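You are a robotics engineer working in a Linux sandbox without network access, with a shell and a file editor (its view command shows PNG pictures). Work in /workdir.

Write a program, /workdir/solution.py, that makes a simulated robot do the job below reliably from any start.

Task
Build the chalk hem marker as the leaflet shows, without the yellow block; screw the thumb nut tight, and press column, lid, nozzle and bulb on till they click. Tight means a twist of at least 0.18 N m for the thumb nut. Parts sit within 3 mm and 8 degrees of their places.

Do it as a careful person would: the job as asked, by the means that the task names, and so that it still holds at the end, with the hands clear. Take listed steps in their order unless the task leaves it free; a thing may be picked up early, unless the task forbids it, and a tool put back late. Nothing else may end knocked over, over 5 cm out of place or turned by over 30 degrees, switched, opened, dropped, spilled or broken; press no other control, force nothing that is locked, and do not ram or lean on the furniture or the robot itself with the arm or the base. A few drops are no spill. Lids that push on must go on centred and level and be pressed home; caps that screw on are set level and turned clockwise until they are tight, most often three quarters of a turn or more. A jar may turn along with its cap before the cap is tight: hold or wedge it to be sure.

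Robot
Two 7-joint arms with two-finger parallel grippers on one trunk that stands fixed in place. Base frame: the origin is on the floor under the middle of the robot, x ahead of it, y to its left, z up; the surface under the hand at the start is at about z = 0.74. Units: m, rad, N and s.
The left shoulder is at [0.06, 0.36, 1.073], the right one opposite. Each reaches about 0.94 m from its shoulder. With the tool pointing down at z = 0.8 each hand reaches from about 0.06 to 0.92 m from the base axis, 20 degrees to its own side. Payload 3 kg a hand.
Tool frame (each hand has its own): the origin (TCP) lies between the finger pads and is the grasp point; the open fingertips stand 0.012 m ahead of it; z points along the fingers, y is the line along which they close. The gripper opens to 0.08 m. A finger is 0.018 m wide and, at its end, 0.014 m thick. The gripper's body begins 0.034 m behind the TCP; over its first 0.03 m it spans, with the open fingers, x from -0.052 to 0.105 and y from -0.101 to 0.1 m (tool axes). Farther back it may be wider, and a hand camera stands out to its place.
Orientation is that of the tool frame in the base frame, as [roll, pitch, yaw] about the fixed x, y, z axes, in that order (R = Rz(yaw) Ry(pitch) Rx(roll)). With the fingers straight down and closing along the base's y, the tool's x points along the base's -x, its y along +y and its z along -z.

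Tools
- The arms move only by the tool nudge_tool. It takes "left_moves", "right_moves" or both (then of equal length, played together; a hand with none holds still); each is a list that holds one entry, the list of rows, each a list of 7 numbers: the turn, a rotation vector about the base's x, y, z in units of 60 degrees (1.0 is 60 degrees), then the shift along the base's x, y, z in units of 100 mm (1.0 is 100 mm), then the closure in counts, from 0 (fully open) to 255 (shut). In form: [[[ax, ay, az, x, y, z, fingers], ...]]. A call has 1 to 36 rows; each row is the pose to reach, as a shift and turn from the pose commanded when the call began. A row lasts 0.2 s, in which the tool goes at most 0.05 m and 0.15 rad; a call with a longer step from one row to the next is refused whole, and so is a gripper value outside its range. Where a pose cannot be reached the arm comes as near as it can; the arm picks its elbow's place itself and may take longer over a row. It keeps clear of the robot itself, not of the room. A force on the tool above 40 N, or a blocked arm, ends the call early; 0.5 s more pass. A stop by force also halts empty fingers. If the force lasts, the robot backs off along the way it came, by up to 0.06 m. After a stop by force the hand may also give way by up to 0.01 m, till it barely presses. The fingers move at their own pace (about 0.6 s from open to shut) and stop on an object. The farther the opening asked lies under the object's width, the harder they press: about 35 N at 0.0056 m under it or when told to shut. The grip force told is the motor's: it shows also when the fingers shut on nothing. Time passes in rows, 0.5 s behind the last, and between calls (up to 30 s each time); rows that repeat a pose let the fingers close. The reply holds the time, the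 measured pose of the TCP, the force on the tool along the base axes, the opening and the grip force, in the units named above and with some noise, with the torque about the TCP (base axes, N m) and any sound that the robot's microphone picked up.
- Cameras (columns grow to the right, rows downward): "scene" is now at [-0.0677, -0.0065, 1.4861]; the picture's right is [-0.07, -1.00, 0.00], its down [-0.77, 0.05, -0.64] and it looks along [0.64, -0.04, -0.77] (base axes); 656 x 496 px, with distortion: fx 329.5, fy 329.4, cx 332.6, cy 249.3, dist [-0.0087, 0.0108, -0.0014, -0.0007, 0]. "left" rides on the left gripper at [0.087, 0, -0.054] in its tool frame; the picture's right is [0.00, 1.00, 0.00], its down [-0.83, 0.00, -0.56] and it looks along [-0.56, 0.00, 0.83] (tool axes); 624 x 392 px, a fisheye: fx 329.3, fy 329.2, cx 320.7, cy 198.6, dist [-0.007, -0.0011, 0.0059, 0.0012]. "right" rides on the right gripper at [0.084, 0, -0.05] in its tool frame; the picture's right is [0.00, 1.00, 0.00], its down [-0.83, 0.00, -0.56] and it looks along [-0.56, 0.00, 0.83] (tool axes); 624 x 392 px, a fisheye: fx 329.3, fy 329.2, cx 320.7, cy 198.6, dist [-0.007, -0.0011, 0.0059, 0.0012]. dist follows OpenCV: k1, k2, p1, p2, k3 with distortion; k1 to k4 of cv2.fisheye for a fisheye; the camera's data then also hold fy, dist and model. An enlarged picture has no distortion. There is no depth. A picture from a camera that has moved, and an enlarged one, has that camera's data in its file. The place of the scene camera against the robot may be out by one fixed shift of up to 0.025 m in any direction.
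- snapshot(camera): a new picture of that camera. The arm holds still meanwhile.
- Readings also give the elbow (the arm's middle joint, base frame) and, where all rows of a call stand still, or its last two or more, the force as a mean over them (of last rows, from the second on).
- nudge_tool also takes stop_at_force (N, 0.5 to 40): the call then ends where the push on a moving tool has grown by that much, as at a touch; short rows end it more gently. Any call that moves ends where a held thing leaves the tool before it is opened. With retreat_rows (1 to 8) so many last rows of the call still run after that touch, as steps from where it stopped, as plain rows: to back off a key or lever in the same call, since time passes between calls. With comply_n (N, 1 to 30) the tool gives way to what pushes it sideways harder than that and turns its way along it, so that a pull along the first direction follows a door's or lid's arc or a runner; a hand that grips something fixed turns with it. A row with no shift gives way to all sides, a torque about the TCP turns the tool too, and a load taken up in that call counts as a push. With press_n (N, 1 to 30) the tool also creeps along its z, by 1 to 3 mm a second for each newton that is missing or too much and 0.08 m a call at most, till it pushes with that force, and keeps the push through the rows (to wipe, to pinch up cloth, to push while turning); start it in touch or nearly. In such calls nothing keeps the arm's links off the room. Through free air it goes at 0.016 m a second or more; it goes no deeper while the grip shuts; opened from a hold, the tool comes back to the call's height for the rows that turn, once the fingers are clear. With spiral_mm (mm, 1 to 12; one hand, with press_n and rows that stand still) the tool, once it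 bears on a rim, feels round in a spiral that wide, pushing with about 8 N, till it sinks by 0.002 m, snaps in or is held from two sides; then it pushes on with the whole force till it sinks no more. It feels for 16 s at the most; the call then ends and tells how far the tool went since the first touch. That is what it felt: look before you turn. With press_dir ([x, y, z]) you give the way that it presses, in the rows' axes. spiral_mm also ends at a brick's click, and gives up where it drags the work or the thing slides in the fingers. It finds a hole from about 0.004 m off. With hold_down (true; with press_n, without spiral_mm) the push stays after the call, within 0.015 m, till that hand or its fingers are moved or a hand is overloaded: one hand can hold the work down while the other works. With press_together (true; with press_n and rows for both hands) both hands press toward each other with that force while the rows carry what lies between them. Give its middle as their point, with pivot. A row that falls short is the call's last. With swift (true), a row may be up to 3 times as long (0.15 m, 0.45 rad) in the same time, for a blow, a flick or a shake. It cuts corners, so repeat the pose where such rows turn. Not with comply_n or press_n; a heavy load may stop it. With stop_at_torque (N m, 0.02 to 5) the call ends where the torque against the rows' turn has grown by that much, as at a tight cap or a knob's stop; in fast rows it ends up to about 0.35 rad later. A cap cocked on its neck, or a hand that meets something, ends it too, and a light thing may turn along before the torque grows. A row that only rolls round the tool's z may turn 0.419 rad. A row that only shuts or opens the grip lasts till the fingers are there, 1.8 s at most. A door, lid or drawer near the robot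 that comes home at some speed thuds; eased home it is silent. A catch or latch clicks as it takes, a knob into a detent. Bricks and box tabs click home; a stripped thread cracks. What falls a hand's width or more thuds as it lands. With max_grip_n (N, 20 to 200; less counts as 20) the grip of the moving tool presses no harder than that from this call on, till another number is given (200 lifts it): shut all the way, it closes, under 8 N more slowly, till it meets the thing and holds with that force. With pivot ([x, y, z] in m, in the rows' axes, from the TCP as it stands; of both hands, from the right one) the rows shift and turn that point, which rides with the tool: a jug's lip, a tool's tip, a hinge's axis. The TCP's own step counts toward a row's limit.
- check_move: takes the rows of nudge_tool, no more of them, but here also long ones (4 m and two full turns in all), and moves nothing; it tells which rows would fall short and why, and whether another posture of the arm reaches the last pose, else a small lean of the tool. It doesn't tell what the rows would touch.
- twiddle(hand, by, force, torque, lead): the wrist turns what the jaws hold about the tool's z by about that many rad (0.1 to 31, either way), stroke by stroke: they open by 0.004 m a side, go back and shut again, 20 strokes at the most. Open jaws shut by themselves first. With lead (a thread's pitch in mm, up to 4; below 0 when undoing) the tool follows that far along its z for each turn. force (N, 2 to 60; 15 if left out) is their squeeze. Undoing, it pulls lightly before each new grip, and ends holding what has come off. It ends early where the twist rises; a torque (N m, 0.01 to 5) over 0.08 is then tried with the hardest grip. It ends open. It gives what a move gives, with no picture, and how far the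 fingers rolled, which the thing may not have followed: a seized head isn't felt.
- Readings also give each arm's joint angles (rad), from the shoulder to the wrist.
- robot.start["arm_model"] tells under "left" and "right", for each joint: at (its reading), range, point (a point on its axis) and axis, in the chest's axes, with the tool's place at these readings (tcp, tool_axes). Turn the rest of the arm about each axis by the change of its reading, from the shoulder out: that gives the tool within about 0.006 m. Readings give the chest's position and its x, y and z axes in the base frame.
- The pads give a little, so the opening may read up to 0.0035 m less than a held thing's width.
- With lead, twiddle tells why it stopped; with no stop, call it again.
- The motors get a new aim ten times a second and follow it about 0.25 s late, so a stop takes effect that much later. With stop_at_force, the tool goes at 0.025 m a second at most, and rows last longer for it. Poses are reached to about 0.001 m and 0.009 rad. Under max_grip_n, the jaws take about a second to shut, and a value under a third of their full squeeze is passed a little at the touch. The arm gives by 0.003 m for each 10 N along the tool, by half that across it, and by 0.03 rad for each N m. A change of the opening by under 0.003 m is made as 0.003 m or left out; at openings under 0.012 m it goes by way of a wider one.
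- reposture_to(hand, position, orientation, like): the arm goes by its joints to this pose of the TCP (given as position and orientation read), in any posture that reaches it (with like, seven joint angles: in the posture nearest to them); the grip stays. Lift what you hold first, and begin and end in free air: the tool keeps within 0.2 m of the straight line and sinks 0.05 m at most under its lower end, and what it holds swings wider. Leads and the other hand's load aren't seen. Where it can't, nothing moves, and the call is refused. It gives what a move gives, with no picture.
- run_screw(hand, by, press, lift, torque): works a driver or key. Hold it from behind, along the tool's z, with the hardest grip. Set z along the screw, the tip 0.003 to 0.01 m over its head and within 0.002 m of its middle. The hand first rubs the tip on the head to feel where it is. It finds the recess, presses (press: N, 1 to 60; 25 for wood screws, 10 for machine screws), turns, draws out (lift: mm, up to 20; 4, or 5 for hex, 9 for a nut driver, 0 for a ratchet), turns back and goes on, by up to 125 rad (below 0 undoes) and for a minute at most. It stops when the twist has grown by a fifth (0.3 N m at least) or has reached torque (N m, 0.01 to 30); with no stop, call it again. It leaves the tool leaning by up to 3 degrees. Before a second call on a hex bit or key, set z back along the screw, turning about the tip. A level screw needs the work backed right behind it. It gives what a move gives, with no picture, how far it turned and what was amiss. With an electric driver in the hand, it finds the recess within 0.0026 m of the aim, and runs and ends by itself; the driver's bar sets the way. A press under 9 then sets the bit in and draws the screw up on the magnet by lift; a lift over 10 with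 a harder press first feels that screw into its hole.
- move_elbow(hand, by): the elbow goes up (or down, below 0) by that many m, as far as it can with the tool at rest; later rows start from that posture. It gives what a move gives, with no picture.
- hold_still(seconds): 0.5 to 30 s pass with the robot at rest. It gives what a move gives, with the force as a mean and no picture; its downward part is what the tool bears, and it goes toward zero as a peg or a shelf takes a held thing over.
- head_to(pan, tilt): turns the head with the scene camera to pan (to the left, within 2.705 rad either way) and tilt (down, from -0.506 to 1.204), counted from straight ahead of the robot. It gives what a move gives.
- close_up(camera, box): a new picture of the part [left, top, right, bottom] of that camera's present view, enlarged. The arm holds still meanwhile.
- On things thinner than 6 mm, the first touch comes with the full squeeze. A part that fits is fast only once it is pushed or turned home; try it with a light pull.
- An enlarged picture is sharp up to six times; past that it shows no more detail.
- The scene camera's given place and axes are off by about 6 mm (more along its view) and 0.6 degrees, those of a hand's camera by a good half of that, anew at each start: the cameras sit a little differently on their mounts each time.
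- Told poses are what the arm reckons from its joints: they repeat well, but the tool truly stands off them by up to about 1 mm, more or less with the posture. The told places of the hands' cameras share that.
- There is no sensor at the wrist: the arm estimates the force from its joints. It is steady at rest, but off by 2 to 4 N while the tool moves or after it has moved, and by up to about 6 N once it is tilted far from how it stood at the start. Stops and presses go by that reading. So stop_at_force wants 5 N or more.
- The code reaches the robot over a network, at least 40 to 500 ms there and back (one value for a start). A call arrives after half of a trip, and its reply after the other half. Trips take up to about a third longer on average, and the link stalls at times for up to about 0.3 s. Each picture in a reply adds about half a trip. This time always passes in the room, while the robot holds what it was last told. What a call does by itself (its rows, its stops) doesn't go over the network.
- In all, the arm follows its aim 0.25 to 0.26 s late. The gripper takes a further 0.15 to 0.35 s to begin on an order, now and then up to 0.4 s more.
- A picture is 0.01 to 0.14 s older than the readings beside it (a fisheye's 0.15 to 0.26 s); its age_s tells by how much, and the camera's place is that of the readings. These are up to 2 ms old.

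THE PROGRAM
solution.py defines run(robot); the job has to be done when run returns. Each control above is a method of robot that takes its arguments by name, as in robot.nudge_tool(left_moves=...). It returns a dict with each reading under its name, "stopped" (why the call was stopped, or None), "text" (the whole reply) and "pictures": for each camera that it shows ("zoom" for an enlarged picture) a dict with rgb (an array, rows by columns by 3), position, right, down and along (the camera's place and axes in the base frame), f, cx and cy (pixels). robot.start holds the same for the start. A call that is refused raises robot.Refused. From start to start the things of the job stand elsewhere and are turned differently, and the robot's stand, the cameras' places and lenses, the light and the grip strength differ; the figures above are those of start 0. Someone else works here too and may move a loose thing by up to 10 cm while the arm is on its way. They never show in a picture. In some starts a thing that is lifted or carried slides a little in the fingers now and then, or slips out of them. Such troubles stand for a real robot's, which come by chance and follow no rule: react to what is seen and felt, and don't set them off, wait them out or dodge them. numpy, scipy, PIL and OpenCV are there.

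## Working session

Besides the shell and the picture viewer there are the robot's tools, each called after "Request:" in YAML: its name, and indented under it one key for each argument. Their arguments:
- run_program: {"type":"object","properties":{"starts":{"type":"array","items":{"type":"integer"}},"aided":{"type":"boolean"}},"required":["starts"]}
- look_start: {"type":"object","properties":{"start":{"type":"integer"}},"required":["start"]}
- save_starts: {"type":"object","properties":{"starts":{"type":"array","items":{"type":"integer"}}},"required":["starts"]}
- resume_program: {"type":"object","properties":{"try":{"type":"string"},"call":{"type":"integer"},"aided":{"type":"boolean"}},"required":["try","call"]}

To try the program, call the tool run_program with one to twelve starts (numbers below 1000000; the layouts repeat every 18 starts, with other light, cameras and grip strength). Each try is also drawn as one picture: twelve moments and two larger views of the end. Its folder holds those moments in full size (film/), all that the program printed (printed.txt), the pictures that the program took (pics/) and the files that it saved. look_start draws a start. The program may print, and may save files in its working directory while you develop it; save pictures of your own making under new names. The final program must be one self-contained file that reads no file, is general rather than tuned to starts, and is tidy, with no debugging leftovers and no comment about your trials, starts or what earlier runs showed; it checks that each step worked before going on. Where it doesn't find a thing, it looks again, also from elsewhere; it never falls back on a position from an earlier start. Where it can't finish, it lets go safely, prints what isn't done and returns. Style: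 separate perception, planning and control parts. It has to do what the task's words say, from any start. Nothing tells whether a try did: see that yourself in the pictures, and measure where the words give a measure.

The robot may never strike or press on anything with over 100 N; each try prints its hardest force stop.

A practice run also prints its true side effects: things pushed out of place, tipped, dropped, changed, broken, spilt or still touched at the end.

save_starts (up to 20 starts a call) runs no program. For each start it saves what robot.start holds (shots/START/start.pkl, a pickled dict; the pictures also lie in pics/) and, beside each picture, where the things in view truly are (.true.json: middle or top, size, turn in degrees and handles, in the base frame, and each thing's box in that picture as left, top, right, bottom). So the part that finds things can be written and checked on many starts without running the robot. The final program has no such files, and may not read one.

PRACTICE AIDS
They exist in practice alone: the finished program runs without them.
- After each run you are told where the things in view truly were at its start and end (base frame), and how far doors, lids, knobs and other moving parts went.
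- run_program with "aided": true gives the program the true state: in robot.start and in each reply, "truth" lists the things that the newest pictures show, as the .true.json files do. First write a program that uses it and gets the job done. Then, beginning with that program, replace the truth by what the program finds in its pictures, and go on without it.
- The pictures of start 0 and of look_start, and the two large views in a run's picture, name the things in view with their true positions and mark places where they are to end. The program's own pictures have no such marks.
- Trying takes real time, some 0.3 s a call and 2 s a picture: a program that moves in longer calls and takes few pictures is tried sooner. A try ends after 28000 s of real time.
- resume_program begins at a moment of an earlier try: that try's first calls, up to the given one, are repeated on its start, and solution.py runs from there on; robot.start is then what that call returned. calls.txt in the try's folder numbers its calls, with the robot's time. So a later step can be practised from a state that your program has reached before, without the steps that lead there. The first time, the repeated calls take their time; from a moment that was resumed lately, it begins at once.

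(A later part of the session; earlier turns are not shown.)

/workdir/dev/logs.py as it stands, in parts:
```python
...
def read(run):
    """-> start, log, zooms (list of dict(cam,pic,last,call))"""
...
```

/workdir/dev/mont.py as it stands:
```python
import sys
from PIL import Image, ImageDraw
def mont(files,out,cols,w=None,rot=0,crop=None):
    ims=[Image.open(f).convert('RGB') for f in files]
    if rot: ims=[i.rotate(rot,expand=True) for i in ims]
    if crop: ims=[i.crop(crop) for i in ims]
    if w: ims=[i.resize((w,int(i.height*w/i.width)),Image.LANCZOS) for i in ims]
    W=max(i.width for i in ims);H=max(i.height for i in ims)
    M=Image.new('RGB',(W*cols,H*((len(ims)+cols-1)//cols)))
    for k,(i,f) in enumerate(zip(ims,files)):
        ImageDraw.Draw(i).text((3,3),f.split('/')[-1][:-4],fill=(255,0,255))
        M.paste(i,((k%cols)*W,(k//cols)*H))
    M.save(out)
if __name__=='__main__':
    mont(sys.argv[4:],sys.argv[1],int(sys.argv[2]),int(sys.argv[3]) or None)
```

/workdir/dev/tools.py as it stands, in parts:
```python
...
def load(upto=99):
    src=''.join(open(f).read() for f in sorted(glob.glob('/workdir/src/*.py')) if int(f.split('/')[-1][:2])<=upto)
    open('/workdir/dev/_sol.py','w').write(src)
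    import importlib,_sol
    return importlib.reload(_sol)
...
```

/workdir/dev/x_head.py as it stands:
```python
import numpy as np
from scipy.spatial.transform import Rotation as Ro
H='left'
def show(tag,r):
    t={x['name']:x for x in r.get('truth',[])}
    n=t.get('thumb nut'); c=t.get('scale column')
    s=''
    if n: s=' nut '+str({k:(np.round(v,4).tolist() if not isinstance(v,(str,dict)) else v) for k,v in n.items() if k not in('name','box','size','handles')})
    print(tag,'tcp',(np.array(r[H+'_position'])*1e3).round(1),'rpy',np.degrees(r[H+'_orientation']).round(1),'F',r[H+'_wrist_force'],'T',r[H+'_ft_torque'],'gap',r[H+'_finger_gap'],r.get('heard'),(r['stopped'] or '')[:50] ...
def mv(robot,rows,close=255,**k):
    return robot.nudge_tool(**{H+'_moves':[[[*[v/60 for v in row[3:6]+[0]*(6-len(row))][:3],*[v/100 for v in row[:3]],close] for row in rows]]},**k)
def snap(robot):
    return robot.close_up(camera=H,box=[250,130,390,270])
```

Request:
resume_program:
  try: "029_start118"
  call: 182
  aided: true

```text
start 118: the program crashed; ended at 416 s after 1 calls; force stops 0; side effects: hem nut is still touched; picture: runs/031_start118/film.png
truly, at the start (base frame, m): hem marker base middle [0.682, 0.047, 0.763], turned -90.0 degrees; blue gauge block middle [0.633, 0.404, 0.763], turned 19.0 degrees; red gauge block middle [0.721, 0.41, 0.756], turned 12.0 degrees; marker carriage middle [0.519, 0.052, 0.764], turned -136.0 degrees; top sleeve middle [0.643, -0.072, 0.76], turned -19.0 degrees; chalk jar middle [0.49, 0.159, 0.77], turned -165.0 degrees; chalk sieve middle [0.673, -0.261, 0.755], turned -10.0 degrees; feed pipe middle [0.504, -0.214, 0.759], turned -66.0 degrees; scale column middle [0.732, 0.197, 0.811],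 turned -90.0 degrees; thumb nut middle [0.538, 0.333, 0.754], turned 75.0 degrees; jar lid middle [0.799, -0.195, 0.756], turned 36.0 degrees; fan nozzle middle [0.723, -0.295, 0.76], turned 168.0 degrees; puffer bulb middle [0.861, 0.067, 0.757], turned 116.0 degrees; yellow gauge block middle [0.732, 0.287, 0.759], turned -80.0 degrees; hem marker work board middle [0.642, 0.047, 0.75], turned -90.0 degrees; hem marker leaflet middle [0.975, -0.019, 0.873], turned -92.0 degrees
truly, at the end (base frame, m): hem marker base middle [0.682, 0.047, 0.763], turned -90.0 degrees; blue gauge block middle [0.694, -0.001, 0.795], turned -90.0 degrees; red gauge block middle [0.694, -0.001, 0.816], turned -89.0 degrees; marker carriage middle [0.684, 0.045, 0.838], turned -90.0 degrees; top sleeve middle [0.694, -0.001, 0.864], turned -90.0 degrees; chalk jar middle [0.49, 0.159, 0.77], turned -165.0 degrees; chalk sieve middle [0.673, -0.261, 0.755], turned -10.0 degrees; feed pipe middle [0.504, -0.214, 0.759], turned -66.0 degrees; scale column middle [0.694, -0.001, 0.826], turned -180.0 degrees; thumb nut middle [0.694, -0.001, 0.88], turned -16.0 degrees; jar lid middle [0.799, -0.195, 0.756], turned 36.0 degrees; fan nozzle middle [0.723, -0.295, 0.76], turned 168.0 degrees; puffer bulb middle [0.523, -0.092, 0.766], turned 164.0 degrees; hem marker work board middle [0.642, 0.047, 0.75], turned -90.0 degrees; hem marker leaflet middle [0.975, -0.019, 0.873], turned -92.0 degrees; yellow gauge block middle [0.732, 0.287, 0.759], turned -80.0 degrees
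start tcp [692.9  -2.2 888.6] rpy [179.7   0.2  89.6] F [1.3, 2.5, 6.9] T [-0.08, 0.11, 0.03] gap 0.0287 None   nut {'centre': [0.694, -0.001, 0.88], 'yaw': -16.0, 'tilt': 180, 'foot_top_z': [0.875, 0.886]}
Traceback (most recent call last):
  File "solution.py", line 16, in run
    r=snap(robot); show('snap',r); print([x for x in r['truth'] if x['name'] in('thumb nut','scale column','top sleeve')])
                   ~~~~^^^^^^^^^^
  File "solution.py", line 9, in show
    print(tag,'tcp',(np.array(r[H+'_position'])*1e3).round(1),'rpy',np.degrees(r[H+'_orientation']).round(1),'F',r[H+'_wrist_force'],'T',r[H+'_ft_torque'],'gap',r[H+'_finger_gap'],r.get('heard'),(r['stopped'] or '')[:50],s)
                              ~^^^^^^^^^^^^^^^
KeyError: 'left_position'
```

```bash
cd /workdir; python3 - <<'EOF'
s=open('dev/x_head.py').read()
s=s.replace("    print(tag,'tcp'","    if H+'_position' not in r: return print(tag,s)\n    print(tag,'tcp'")
open('dev/x_head.py','w').write(s)
EOF
cat dev/x_head.py > solution.py; cat >> solution.py <<'EOF'
def run(robot):
    show('start',robot.start)
    r=snap(robot); show('snap',r); print([x for x in r['truth'] if x['name'] in('thumb nut','scale column','top sleeve')])
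    for k in range(10):
        r=mv(robot,[[0,0,1]]*3); show('up%d'%(k+1),r)
    r=snap(robot); show('snap',r)
    r=mv(robot,[[0,0,-k] for k in range(1,13)]+[[0,0,-12]],stop_at_force=8); show('down',r)
    r=snap(robot); show('snap',r)
EOF
```

```text
(no output)
```

Request:
resume_program:
  try: "029_start118"
  call: 182
  aided: true

```text
start 118: the program ran to its end; ended at 433 s after 14 calls; force stops 0; side effects: hem nut is still touched; picture: runs/032_start118/film.png
truly, at the start (base frame, m): hem marker base middle [0.682, 0.047, 0.763], turned -90.0 degrees; blue gauge block middle [0.633, 0.404, 0.763], turned 19.0 degrees; red gauge block middle [0.721, 0.41, 0.756], turned 12.0 degrees; marker carriage middle [0.519, 0.052, 0.764], turned -136.0 degrees; top sleeve middle [0.643, -0.072, 0.76], turned -19.0 degrees; chalk jar middle [0.49, 0.159, 0.77], turned -165.0 degrees; chalk sieve middle [0.673, -0.261, 0.755], turned -10.0 degrees; feed pipe middle [0.504, -0.214, 0.759], turned -66.0 degrees; scale column middle [0.732, 0.197, 0.811], turned -90.0 degrees; thumb nut middle [0.538, 0.333, 0.754], turned 75.0 degrees; jar lid middle [0.799, -0.195, 0.756], turned 36.0 degrees; fan nozzle middle [0.723, -0.295, 0.76], turned 168.0 degrees; puffer bulb middle [0.861, 0.067, 0.757], turned 116.0 degrees; yellow gauge block middle [0.732, 0.287, 0.759], turned -80.0 degrees; hem marker work board middle [0.642, 0.047, 0.75], turned -90.0 degrees; hem marker leaflet middle [0.975, -0.019, 0.873], turned -92.0 degrees
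truly, at the end (base frame, m): hem marker base middle [0.682, 0.047, 0.763], turned -90.0 degrees; blue gauge block middle [0.694, -0.001, 0.795], turned -90.0 degrees; red gauge block middle [0.694, -0.001, 0.816], turned -89.0 degrees; marker carriage middle [0.683, 0.044, 0.838], turned -90.0 degrees; top sleeve middle [0.694, -0.001, 0.864], turned -90.0 degrees; chalk jar middle [0.49, 0.159, 0.77], turned -165.0 degrees; chalk sieve middle [0.673, -0.261, 0.755], turned -10.0 degrees; feed pipe middle [0.504, -0.214, 0.759], turned -66.0 degrees; scale column middle [0.694, -0.001, 0.826], turned -180.0 degrees; thumb nut middle [0.694, -0.001, 0.881], turned -16.0 degrees; jar lid middle [0.799, -0.195, 0.756], turned 36.0 degrees; fan nozzle middle [0.723, -0.295, 0.76], turned 168.0 degrees; puffer bulb middle [0.523, -0.092, 0.766], turned 164.0 degrees; hem marker work board middle [0.642, 0.047, 0.75], turned -90.0 degrees; hem marker leaflet middle [0.975, -0.019, 0.873], turned -92.0 degrees; yellow gauge block middle [0.732, 0.287, 0.759], turned -80.0 degrees
 T [-0.15, 0.12, 0.03] gap 0.0287 None   nut {'centre': [0.694, -0.001, 0.88], 'yaw': -16.0, 'tilt': 180, 'foot_top_z': [0.875, 0.886]}
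up2 tcp [692.8  -2.  888.7] rpy [179.8   0.2  89.6] F [2.8, 1.9, 3.3] T [-0.12, 0.11, 0.03] gap 0.0287 None   nut {'centre': [0.694, -0.001, 0.88], 'yaw': -16.0, 'tilt': 180, 'foot_top_z': [0.875, 0.886]}
up3 tcp [692.9  -2.1 888.7] rpy [179.9   0.2  89.6] F [1.0, 1.3, 3.0] T [-0.09, 0.09, -0.01] gap 0.0287 None   nut {'centre': [0.694, -0.001, 0.88], 'yaw': -16.0, 'tilt': 180, 'foot_top_z': [0.875, 0.886]}
up4 tcp [692.7  -2.  888.8] rpy [179.9   0.2  89.6] F [3.4, 0.7, 0.9] T [-0.1, 0.04, 0.0] gap 0.0287 None   nut {'centre': [0.694, -0.001, 0.881], 'yaw': -16.0, 'tilt': 180, 'foot_top_z': [0.875, 0.886]}
up5 tcp [692.9  -1.9 889.3] rpy [1.799e+02 1.000e-01 8.960e+01] F [1.4, 0.4, -0.8] T [-0.05, 0.05, 0.01] gap 0.0287 None   nut {'centre': [0.694, -0.001, 0.881], 'yaw': -16.0, 'tilt': 180, 'foot_top_z': [0.876, 0.887]}
up6 tcp [692.9  -1.9 890.6] rpy [179.9   0.2  89.6] F [2.2, 0.2, -0.5] T [0.01, 0.16, -0.08] gap 0.0287 None   nut {'centre': [0.694, -0.001, 0.882], 'yaw': -16.0, 'tilt': 180, 'foot_top_z': [0.877, 0.888]}
up7 tcp [693.1  -1.6 891.5] rpy [-180.     0.2   89.6] F [1.9, -0.1, -2.0] T [0.02, 0.19, -0.02] gap 0.0287 None   nut {'centre': [0.694, -0.001, 0.883], 'yaw': -16.0, 'tilt': 180, 'foot_top_z': [0.878, 0.889]}
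up8 tcp [692.8  -1.6 892.5] rpy [-180.     0.2   89.6] F [0.9, 0.7, -1.1] T [-0.09, 0.07, -0.06] gap 0.0287 None   nut {'centre': [0.694, -0.001, 0.884], 'yaw': -16.0, 'tilt': 180, 'foot_top_z': [0.879, 0.89]}
up9 tcp [692.8  -1.5 893.4] rpy [-180.     0.2   89.6] F [1.0, 0.7, -1.5] T [-0.11, 0.09, -0.18] gap 0.0287 None   nut {'centre': [0.694, -0.001, 0.885], 'yaw': -16.0, 'tilt': 180, 'foot_top_z': [0.88, 0.891]}
up10 tcp [692.8  -1.7 894.3] rpy [-1.80e+02  1.00e-01  8.96e+01] F [1.2, 0.9, -1.4] T [-0.25, 0.09, -0.15] gap 0.0287 None   nut {'centre': [0.694, -0.001, 0.886], 'yaw': -16.0, 'tilt': 180, 'foot_top_z': [0.881, 0.892]}
snap  nut {'centre': [0.694, -0.001, 0.886], 'yaw': -16.0, 'tilt': 180, 'foot_top_z': [0.881, 0.892]}
down tcp [692.9  -2.  888.8] rpy [-1.80e+02  1.00e-01  8.96e+01] F [0.6, 0.2, 1.0] T [0.0, 0.08, 0.01] gap 0.0287 None stopped in row 12 (left hand): the force on the to  nut {'centre': [0.694, -0.001, 0.881], 'yaw': -16.0, 'tilt': 180, 'foot_top_z': [0.875, 0.886]}
snap  nut {'centre': [0.694, -0.001, 0.881], 'yaw': -16.0, 'tilt': 180, 'foot_top_z': [0.875, 0.886]}
```

```bash
cd /workdir; python3 - <<'EOF'
import pickle,glob,numpy as np
for f in sorted(glob.glob('runs/*/log.pkl')):
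    try: s,log=pickle.load(open(f,'rb'))
    except Exception as e: continue
    seq=[]
    for n,k,r in [(0,0,s)]+list(log):
        if isinstance(r,str): continue
        for x in r.get('truth',[]) or []:
            if x['name']=='thumb nut':
                key=(round(x.get('tilt',0)/30)*30, round(x['centre'][2],3) if x['centre'][2]>.878 and x['centre'][2]<.888 else 'low' if x['centre'][2]<.8 else 'air')
                if not seq or seq[-1]!=key: seq.append(key)
    if any(t>60 for t,z in seq): print(f.split('/')[1],seq)
EOF
sed -n 44,52p src/25_parts.py; python3 - <<'EOF'
import json,glob
for f in sorted(glob.glob('/workdir/shots/*/pics/000_scene.true.json'),key=lambda s:int(s.split('/')[3]))[:18]:
    t=json.load(open(f)); t=t if isinstance(t,list) else t.get('things',t)
    print(f.split('/')[3],[(x.get('tilt'),x['centre']) for x in t if 'nut' in x['name']], end=' | ')
EOF
```

```text
                            at=CUP, hollow=True, fillet=0.5),
                      square_peg(4, 1.2, 5, 15, NOZZLE_PEG),
                      lathe([(3.95, 5), (3.95, 12.4), (2.8, 15)], "brass", at=BULB_PEG)),
    "sleeve": Shape(square_tube(11.9, 22.1, "black")),
    "nut": Shape(loft([(resampled(disc(15.1, 12), 3), 0), (resampled(disc(15.1, 12), 3), 11.05),
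                       (disc(3.3, 36), 11.05), (disc(3.3, 36), 0)], "brass", hollow=True)),
    "jar": Shape(lathe([(14.7, 0), (16, 1.6), (16, 13), (16, 27), (16, 34), (13.5, 34), (13.5, 41), (12.7, 42),
                        (10.75, 42), (10.75, 26)], ["white"] * 2 + ["blue"] + ["white"] * 5 + ["any"])),
    "sieve": Shape(lathe([(8.85, 0), (9.8, 0.95), (9.8, 13), (8.75, 13), (8.75, 10.5)], "brass")),
0 [(0, [0.523, 0.216, 0.754])] | 1 [(0, [0.513, 0.419, 0.754])] | 2 [(0, [0.589, 0.267, 0.754])] | 3 [(31, [0.327, 0.241, 0.752])] | 4 [(32, [0.713, 0.194, 0.753])] | 5 [(0, [0.761, 0.357, 0.754])] | 6 [(0, [0.76, 0.337, 0.754])] | 7 [(0, [0.592, 0.222, 0.754])] | 8 [(0, [0.482, 0.407, 0.754])] | 9 [(0, [0.412, 0.215, 0.754])] | 10 [(0, [0.538, 0.333, 0.754])] | 11 [(0, [0.564, 0.237, 0.754])] | 12 [(0, [0.549, 0.289, 0.754])] | 13 [(0, [0.59, 0.324, 0.754])] | 14 [(0, [0.447, 0.196, 0.754])] | 15 [(0, [0.606, 0.258, 0.754])] | 16 [(0, [0.537, 0.244, 0.754])] | 17 [(0, [0.443, 0.181, 0.754])] | Traceback (most recent call last):
  File "<stdin>", line 6, in <module>
ValueError: too many values to unpack (expected 3)
```

```bash
cd /workdir; R=runs/029_start; python3 dev/mont.py /tmp/m.png 4 330 ${R}118/pics/{171,188,204,211}_zoom.png ${R}110/pics/185_zoom.png ${R}112/pics/176_zoom.png ${R}113/pics/167_zoom.png ${R}119/pics/173_zoom.png; ls pics | head -30
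```

```text
a.png
```

View /tmp/m.png

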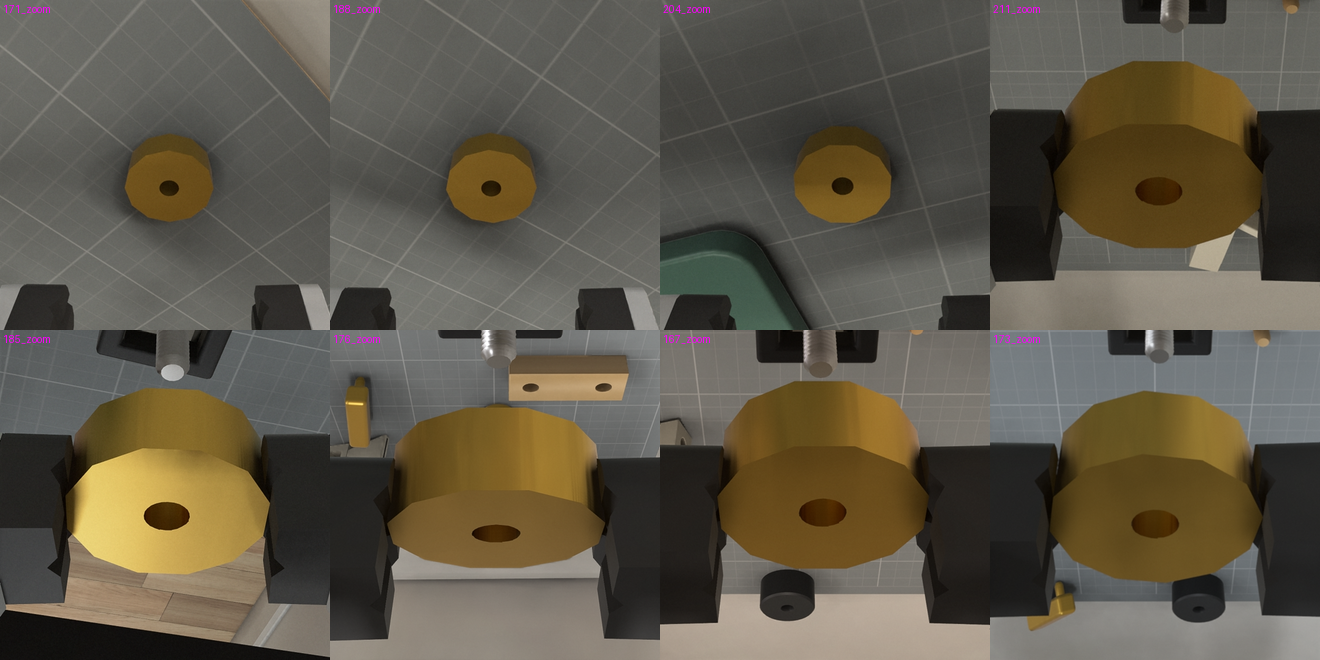

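```bash
cd /workdir; cat src/60_grasp.py
```

```text
# =============================================================================
# Planning: grips and transfers
# =============================================================================


BACK_OFF = 0.055                            # a part is looked at from this far behind its grasp
HOVER = 0.016                               # and held this far over its guide while that is looked at
RELEASE = 7 * MM                            # the fingers open by this much to let go
GOOD_ENOUGH, STOP_OVER = 3.0, 1.0           # costs: of a transfer that needs no better, and of setting a part down
CROSSING = 0.24                             # how far a hand goes over to the other hand's side


@dataclass
class Grip:
    tool: np.ndarray        # the tool's pose in the part's frame
    width: float
    cost: float
    give: float             # by how much less than the width the shut fingers may be apart


@dataclass
class Transfer:
    """One pick and one put: the tool's pose at the part, and the part's pose where it is let go."""
    hand: str
    grip: Grip
    pick: np.ndarray
    opening: float
    goal: np.ndarray
    final: bool
    cost: float


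LEANS = sorted({sign * lean for lean in (0, 12, 22, 33, 45, 56, 68, 80, 90, 112, 135, 158) for sign in (1, -1)} | {180})


def fits_the_hand(points, width):
    """Whether a part, given by its points in the tool's frame, is clear of the palm and the nearly shut fingers."""
    return (box_distances(finger_boxes(width + 3 * MM), points).min() > 0
            and box_distances(HAND_BODY, points).min() > 4 * MM)


@functools.lru_cache(None)
def grips_of(name):
    """The ways to hold a part: pinches, leans about the closing axis, and places of the pads."""
    step, shape, grips = STEP_OF[name], SHAPES[name], []
    for pinch, side, lean in itertools.product(step.pinches, (0, 180) if step.symmetry == 1 else (0,), LEANS):
        middle, half = (pinch.high + pinch.low) / 2, (pinch.high - pinch.low) / 2
        faces = frame(middle * MM * Z, turn((side + pinch.spin) * DEG * Z) @ turn(pinch.tip * DEG * X))
        patch = np.array([(x, 0, z) for x in np.linspace(-1, 1, 9) * pinch.breadth
                          for z in np.arange(0.25 - half, half, 0.5)])
        rotation = turn(lean * DEG * Y) @ DOWN
        backs = (0,) if not lean else (0, 3, 6) if not pinch.breadth else (0, 3, 6, 9) if half > 4 else (0, 3, 6, 8, 10)
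        for depth, back in itertools.product(np.arange(-4, min(2 * half + 4, 20), 2 if half < 12 else 3), backs):
            tool = frame((half - depth) * MM * Z - (PAD_MIDDLE + back * MM) * rotation[:, 2], rotation)
            on_pad = np.abs(carry(inverse(tool), patch * MM) - PAD_MIDDLE * Z).max(1) < PAD_HALF - 0.5 * MM
            contact = on_pad.mean() * 2 * half * max(pinch.breadth * MM / PAD_HALF, 1)
            if contact < min(4.5, 0.8 * half):
                continue
            if not fits_the_hand(carry(inverse(faces @ tool), shape.points), pinch.width * MM):
                continue
            cost = 1.5 * ramp(contact, 12, 3) ** 2 + 0.006 * abs(lean) + 0.03 * back + 0.01 * depth + bool(pinch.tip)
            grips.append(Grip(faces @ tool, pinch.width * MM, cost, (16 if name in SOFT else 3) * MM))
    return grips


def pinch_at(points, normals, spot):
    """The two y at which pads that close along y at a spot (x, z) meet a part, and how askew (rad) they do; or None."""
    covered = np.abs(points[:, ::2] - spot).max(1) < PAD_HALF - 1.5 * MM
    if covered.sum() < 12:
        return None
    points, normals = points[covered], normals[covered]
    low, high = points[:, 1].min(), points[:, 1].max()
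    near, far = points[:, 1] < low + 0.7 * MM, points[:, 1] > high - 0.7 * MM
    offset = np.linalg.norm(points[near, None, ::2] - points[far, ::2], axis=2).min()
    facing = np.clip(min(-normals[near, 1].min(), normals[far, 1].max()), -1, 1)
    askew = max(np.arccos(facing), 2 * np.arctan2(offset, high - low))
    return (low, high, askew) if askew < 33 * DEG and high - low < OPEN - 0.012 else None


def rough_grips(name, pose):
    """Grips that do to lift a part as it lies: on any two places of it that face each other."""
    shape, grips = SHAPES[name], []
    centre = shape.points.mean(0)
    spots = np.array(list(itertools.product((0, -8, 8, -18, 18), (0, -3, -6, -9)))) * MM
    for angles in itertools.product(range(0, 360, 12), range(-30, 31, 15), range(-60, 61, 15)):
        rotation = pose[:3, :3].T @ Rotation.from_euler("ZXY", angles, degrees=True).as_matrix() @ DOWN
        points, normals = (shape.points - centre) @ rotation, shape.point_normals @ rotation
        for spot in spots:
            if pinch := pinch_at(points, normals, spot):
                low, high, askew = pinch
                tcp, width = np.array([spot[0], (low + high) / 2, spot[1] - PAD_MIDDLE]), high - low
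                if fits_the_hand(points - tcp, width):
                    cost = 4 * askew + 40 * np.linalg.norm(spot)
                    grips.append(Grip(frame(centre + rotation @ tcp, rotation), width, cost, 0.5 * width))
    return grips


def posture_costs(model, tools, world, widths):
    """A first, cheap rating of many tool poses for one arm; infinite where they are out of the question."""
    slant = np.arccos(np.clip(-tools[:, 2, 2], -1, 1))
    side = np.sign(model.shoulder[1])
    costs = np.where((slant < 92 * DEG) & (side * tools[:, 1, 3] > -CROSSING), 0.8 * slant ** 2, np.inf)
    index = np.flatnonzero(np.isfinite(costs))
    if not len(index):
        return costs
    tips = np.repeat(box_corners(finger_boxes(0)[:2]).reshape(1, -1, 3), len(index), 0)
    tips[:, :, 1] += np.repeat([1, -1], 8) * widths[index, None] / 2
    body = np.r_[box_corners(HAND_BODY).reshape(-1, 3), carry(CAMERA_PLACE, box_corners(CAMERA_BOX)[0])]
    for corners, margin in ((tips, 1.2 * MM), (body[None], 5 * MM)):
        corners = corners @ tools[index, :3, :3].transpose(0, 2, 1) + tools[index, None, :3, 3]
        costs[index[world.in_the_open(corners).min(1) < margin]] = np.inf
    index = np.flatnonzero(np.isfinite(costs))
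    _, first, group = np.unique(model.cells(tools[index]), axis=0, return_index=True, return_inverse=True)
    if len(first):
        comfort = model.solve(tools[index[first]])[1][group.ravel()]
        costs[index] += np.where(comfort < 0, np.inf, 1.0 * ramp(comfort, 0.35, 0) ** 2)
    return costs + 1.0 * ramp(side * tools[:, 1, 3], -0.05, -CROSSING) + 1.5 * model.distrust(tools)


class End:
    """One end of a transfer: for each arm and grip, the best of the alike poses of the part there."""

    def __init__(self, models, world, grips, parts, check):
        """parts[g] holds the part's poses to choose from for grip g; check rates a tool pose in full."""
        self.grips, self.parts = grips, parts
        self.tools = tools = parts @ np.array([grip.tool for grip in grips])[:, None]
        self.check = functools.lru_cache(None)(lambda hand, g, k: check(models[hand], tools[g, k], grips[g]))
        widths = np.repeat([grip.width for grip in self.grips], parts.shape[1])
        self.bounds = {hand: posture_costs(model, self.tools.reshape(-1, 4, 4), world, widths).reshape(parts.shape[:2])
                       for hand, model in models.items()}

    def penalise(self, costs):
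        """Adds a cost to each of the part's poses."""
        self.bounds = {hand: bounds + costs for hand, bounds in self.bounds.items()}

    def best(self, hand, g, limit):
        """(cost, tool, part, opening) of the best choice that costs less than the limit, or None."""
        found = None
        for k in np.argsort(self.bounds[hand][g]):
            bound = self.bounds[hand][g, k]
            if not bound < limit:
                break
            cost, opening = self.check(hand, g, k)
            if bound + cost < limit:
                limit, found = bound + cost, (bound + cost, self.tools[g, k], self.parts[g, k], opening)
        return found

    def possible(self):
        return any(self.best(hand, g, 6.0) for hand, bounds in self.bounds.items() for g in np.argsort(bounds.min(1)))


def way_cost(model, obstacles, tools, opening, finger_margin=1.2 * MM, least_comfort=0.0):
    """The cost of how near the hand comes to things at these poses; infinite if too near or out of reach."""
    fingers = body = 0.04
    for tool in tools:
        fingers, body = np.minimum((fingers, body), obstacles.room(tool, opening)[:2])
        if fingers < finger_margin or body < 1.5 * MM:
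            return np.inf
    joints, comfort = map(np.array, zip(model.posture(tools[0]), model.posture(tools[-1])))
    limb = obstacles.limb_room(model, joints)
    if comfort.min() < least_comfort or limb < 15 * MM:
        return np.inf
    return 0.5 * ramp(fingers, 4 * MM, 1 * MM) + 0.7 * ramp(body, 20 * MM, 2 * MM) ** 2 + ramp(limb, 45 * MM, 15 * MM)


def backed(tool, distance):
    return shifted(tool, -distance * tool[:3, 2])


def pick_cost(obstacles, model, tool, grip, **margins):
    """The cost of going in to a grasp, and the widest opening for which there is room."""
    way = [backed(tool, distance) for distance in (0, 0.015, 0.035, BACK_OFF)]
    found = np.inf, None
    for penalty, spare in ((0.8, 6 * MM), (0.25, 10 * MM), (0, 16 * MM)):
        cost = way_cost(model, obstacles, way, grip.width + spare, **margins)
        if not np.isfinite(cost):
            break
        found = cost + penalty, grip.width + spare
    return found


def pick_end(models, world, name, pose, grips=None):
    """Taking a part at a pose: by the given grips, or by its usual ones from any side that is alike."""
    ways = [way for way in ways_up(name, pose) if way[2, 2] > -0.7 or way is pose]
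    parts = pose[None] if grips else np.concatenate([way @ spins(STEP_OF[name].symmetry) for way in ways])
    grips = grips or grips_of(name)
    check = functools.partial(pick_cost, Obstacles(world, [name]))
    return End(models, world, grips, np.repeat(parts[None], len(grips), 0), check)


def seat_end(models, world, name):
    step, obstacles = STEP_OF[name], Obstacles(world, [name])
    seat = seat_of(step, world)
    up, mouth = seat[:3, 2], carry(seat, step.entry * MM * Z)
    screens = world.bodies([name, step.on])

    def check(model, tool, grip):
        lifts = np.linspace(0, (mouth - carry(tool, inverse(grip.tool)[:3, 3]))[2] + HOVER, 4)
        cost = way_cost(model, obstacles, [shifted(tool, lift * up) for lift in lifts], grip.width + RELEASE, 0.8 * MM)
        if np.isfinite(cost):
            eye = carry(shifted(tool, lifts[-1] * up), CAMERA_PLACE[:3, 3])
            cost += 1.0 * hidden(eye, mouth[None], screens)[0]
        return cost, grip.width + RELEASE

    parts = np.concatenate([shifted(seat, drop * MM * up) @ spins(step.symmetry) for drop in step.drops])
    end = End(models, world, grips_of(name), np.repeat(parts[None], len(grips_of(name)), 0), check)
    end.penalise(0.8 * (np.arange(len(parts)) >= step.symmetry))
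    return end


def table_end(models, world, name, rests, leeway, grips=None):
    """Setting a part down at one of the resting poses, or up to leeway off them about the closing axis."""
    shape, obstacles = SHAPES[name], Obstacles(world, [name])
    offs = sorted({0, leeway, -leeway}, key=abs)

    @functools.lru_cache(None)
    def choices(axis):
        poses = [turned(rest, turn(off * rest[:3, :3] @ axis), carry(rest, shape.middle))
                 for off in offs for rest in rests]
        return [world.rested(shape, pose) for pose in poses]

    def check(model, tool, grip):
        opening = min(grip.width + 2 * RELEASE, OPEN)
        return way_cost(model, obstacles, [tool, backed(tool, 0.025), backed(tool, BACK_OFF)], opening), opening

    grips = grips or grips_of(name)
    end = End(models, world, grips, np.array([choices(tuple(grip.tool[:3, 1].round(3))) for grip in grips]), check)
    end.penalise(0.8 * np.repeat(offs, len(rests)).astype(bool))
    return end


def least_cost(pick, put):
    """What a transfer between two ends costs at the least."""
    own = np.array([grip.cost for grip in pick.grips])
    return min((own + pick.bounds[hand].min(1) + put.bounds[hand].min(1)).min() for hand in pick.bounds)


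def join(pick, put, final, favoured=None, limit=8.0):
    """The cheapest transfer between two ends that costs less than the limit, or None."""
    options = [(grip.cost + 0.15 * (hand != favoured) + pick.bounds[hand][g].min() + put.bounds[hand][g].min(), hand, g)
               for hand in pick.bounds for g, grip in enumerate(pick.grips)]
    best = None
    for bound, hand, g in sorted(options):
        if not bound < limit - 0.1:
            break
        own = pick.grips[g].cost + 0.15 * (hand != favoured)
        here = pick.best(hand, g, limit - own - put.bounds[hand][g].min())
        there = here and put.best(hand, g, limit - own - here[0])
        if there:
            limit = own + here[0] + there[0]
            best = Transfer(hand, pick.grips[g], here[1], here[3], there[2], final, limit)
    return best


def free_spots(world, name, bodies, count=4):
    """Places on the board with room for a part and a hand among the bodies, the best first."""
    grid = np.array([(x, y, 0) for x in np.arange(-0.12, 0.121, 0.02) for y in np.arange(-0.34, 0.341, 0.02)])
    spots = carry(world.board, grid)
    points = np.concatenate([carry(pose, shape.points[::5]) for shape, pose in bodies])
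    height = points[:, 2] - world.board[2, 3]
    room = np.minimum(cKDTree(points[:, :2]).query(spots[:, :2])[0] - SHAPES[name].radius,
                      cKDTree(points[height > 0.045, :2]).query(spots[:, :2])[0] - 0.08 if height.max() > 0.045 else 1)
    worth = np.minimum(room, 0.07) - 0.1 * np.abs(spots[:, 0] - 0.5) - 0.1 * np.maximum(np.abs(spots[:, 1]) - 0.17, 0)
    worth -= 0.03 * np.linalg.norm(spots - world.middle(name), axis=1)
    chosen = []
    for k in np.argsort(-worth):
        if room[k] > 0.012 and all(np.linalg.norm(spots[k] - other) > 0.09 for other in chosen):
            chosen.append(spots[k])
    return chosen[:count]


def adapted(transfer, model, world, name):
    """The same transfer for the part's corrected pose, or None if it no longer suits."""
    was = transfer.pick @ inverse(transfer.grip.tool)
    pose = alike(name, world.poses[name], was)
    if angle_between(pose[:3, 2], was[:3, 2]) > 15 * DEG:
        return None
    obstacles, picks = Obstacles(world, [name]), [pose @ transfer.grip.tool]
    if np.linalg.norm(turn_vector(pose[:3, :3] @ was[:3, :3].T)) < 5 * DEG:
        picks.append(frame(picks[0][:3, 3], transfer.pick[:3, :3]))
    for pick in [shifted(pick, rise * MM * Z) for pick in picks for rise in (0, 1, 2)]:
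        cost, opening = pick_cost(obstacles, model, pick, transfer.grip, least_comfort=-0.07)
        if np.isfinite(cost):
            return replace(transfer, pick=pick, opening=opening, grip=replace(transfer.grip, tool=inverse(pose) @ pick))
    return None


def rests_at(world, name, spot, rotation, count=12):
    """Poses in which a part rests at a spot, in so many steps of yaw."""
    shape = SHAPES[name]
    rest = world.rested(shape, frame(spot - rotation @ shape.middle, rotation))
    return [turned(rest, spin[:3, :3], spot) for spin in spins(count)]


def stand_end(models, world, name, spot):
    """Standing a part upright at a spot."""
    return table_end(models, world, name, rests_at(world, name, spot, np.eye(3)), STEP_OF[name].righting * DEG)


def plan_transfer(models, world, name, favoured=None):
    """The next transfer of a part: to its seat, else to stand it up on the board, else to lay it down afresh."""
    pick, seat = pick_end(models, world, name, world.poses[name]), seat_end(models, world, name)
    best = join(pick, seat, True, favoured)
    if best and best.cost < GOOD_ENOUGH:
        return best
    if not pick.possible():
        return best or plan_rescue(models, world, name, favoured)
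    least = best.cost if best else np.inf
    for spot in free_spots(world, name, world.bodies([name])) if name not in SOFT else []:
        first = join(pick, stand_end(models, world, name, spot), False, favoured)
        if first:
            upright = world.rested(SHAPES[name], level(first.goal))
            second = join(pick_end(models, world, name, upright), seat, True, first.hand)
            if second and first.cost + second.cost + STOP_OVER < least:
                best, least = first, first.cost + second.cost + STOP_OVER
        if least < 2 * GOOD_ENOUGH and best is first:
            break
    if best and least < 3 * GOOD_ENOUGH:
        return best
    return plan_afresh(models, world, name, favoured) or best or plan_rescue(models, world, name, favoured)


def plan_afresh(models, world, name, favoured=None):
    """A transfer that lays a part down at a place and in a way from which it can go on when its turn comes."""
    later, symmetry = at_turn_of(name, world), STEP_OF[name].symmetry
    pick = pick_end(models, world, name, world.poses[name])
    spots = free_spots(world, name, world.bodies([name]) + later.bodies([name]))
    onward = [seat_end(models, later, name)] + [stand_end(models, later, name, spot) for spot in spots[:1]
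                                                if name not in SOFT]
    now = settled(name, world.poses[name])[:3, :3]
    others = {tuple(rotation[2].round(2)): rotation for rotation in attitudes(name) if rotation[2] @ now[2] < 0.97}
    for rotation, spot in itertools.product([now, *others.values()], spots):
        rests = rests_at(world, name, spot, rotation, 8)
        picks = [pick_end(models, later, name, rest) for rest in rests]
        for k in np.argsort([min(least_cost(again, end) for end in onward) for again in picks]):
            if any(join(picks[k], end, True, limit=6.5) for end in onward):
                leeway = STEP_OF[name].righting if rotation[2, 2] > 0.99 else 15 if rotation is now else 30
                put = table_end(models, world, name, list(rests[k] @ spins(symmetry)), leeway * DEG)
                first = join(pick, put, False, favoured)
                if first:
                    return first
    return None


def plan_rescue(models, world, name, favoured=None):
    """A transfer by a rough grip, which only gets a part out into the open."""
    pose = world.poses[name]
    grips = rough_grips(name, pose)
    if grips:
        pick = pick_end(models, world, name, pose, grips)
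        ways = [(grip.cost + way[0], g) for g, grip in enumerate(grips) for hand in HANDS
                for way in [pick.best(hand, g, 6.0)] if way]
        grips = [grips[g] for _, g in sorted(ways)[:30]]
    for spot in free_spots(world, name, world.bodies([name])) if grips else []:
        put = table_end(models, world, name, rests_at(world, name, spot, settled(name, pose)[:3, :3]), 0, grips)
        transfer = join(pick_end(models, world, name, pose, grips), put, False, favoured, 12.0)
        if transfer:
            return transfer
    return None


def at_turn_of(name, world):
    """The world as it will be when the steps before a part's are done."""
    later = world.without([])
    for step in itertools.takewhile(lambda step: step.name != name, STEPS):
        if step.name not in world.built:
            later.poses[step.name] = seat_of(step, later)
    return later


def will_be_shut_in(models, world, name):
    """Whether a loose part can be taken now, and will be out of reach behind the marker when its turn comes."""
    if name not in world.poses or np.linalg.norm(world.middle(name) - world.middle("base")) > 0.3:
        return False
    now, then = (pick_end(models, state, name, world.poses[name]) for state in (world, at_turn_of(name, world)))
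    return not then.possible() and now.possible()
```

Request:
save_starts:
  starts: [118]

```text
shots/118: start.pkl, pics/000_scene.true.json, pics/000_right.true.json, pics/000_left.true.json
```

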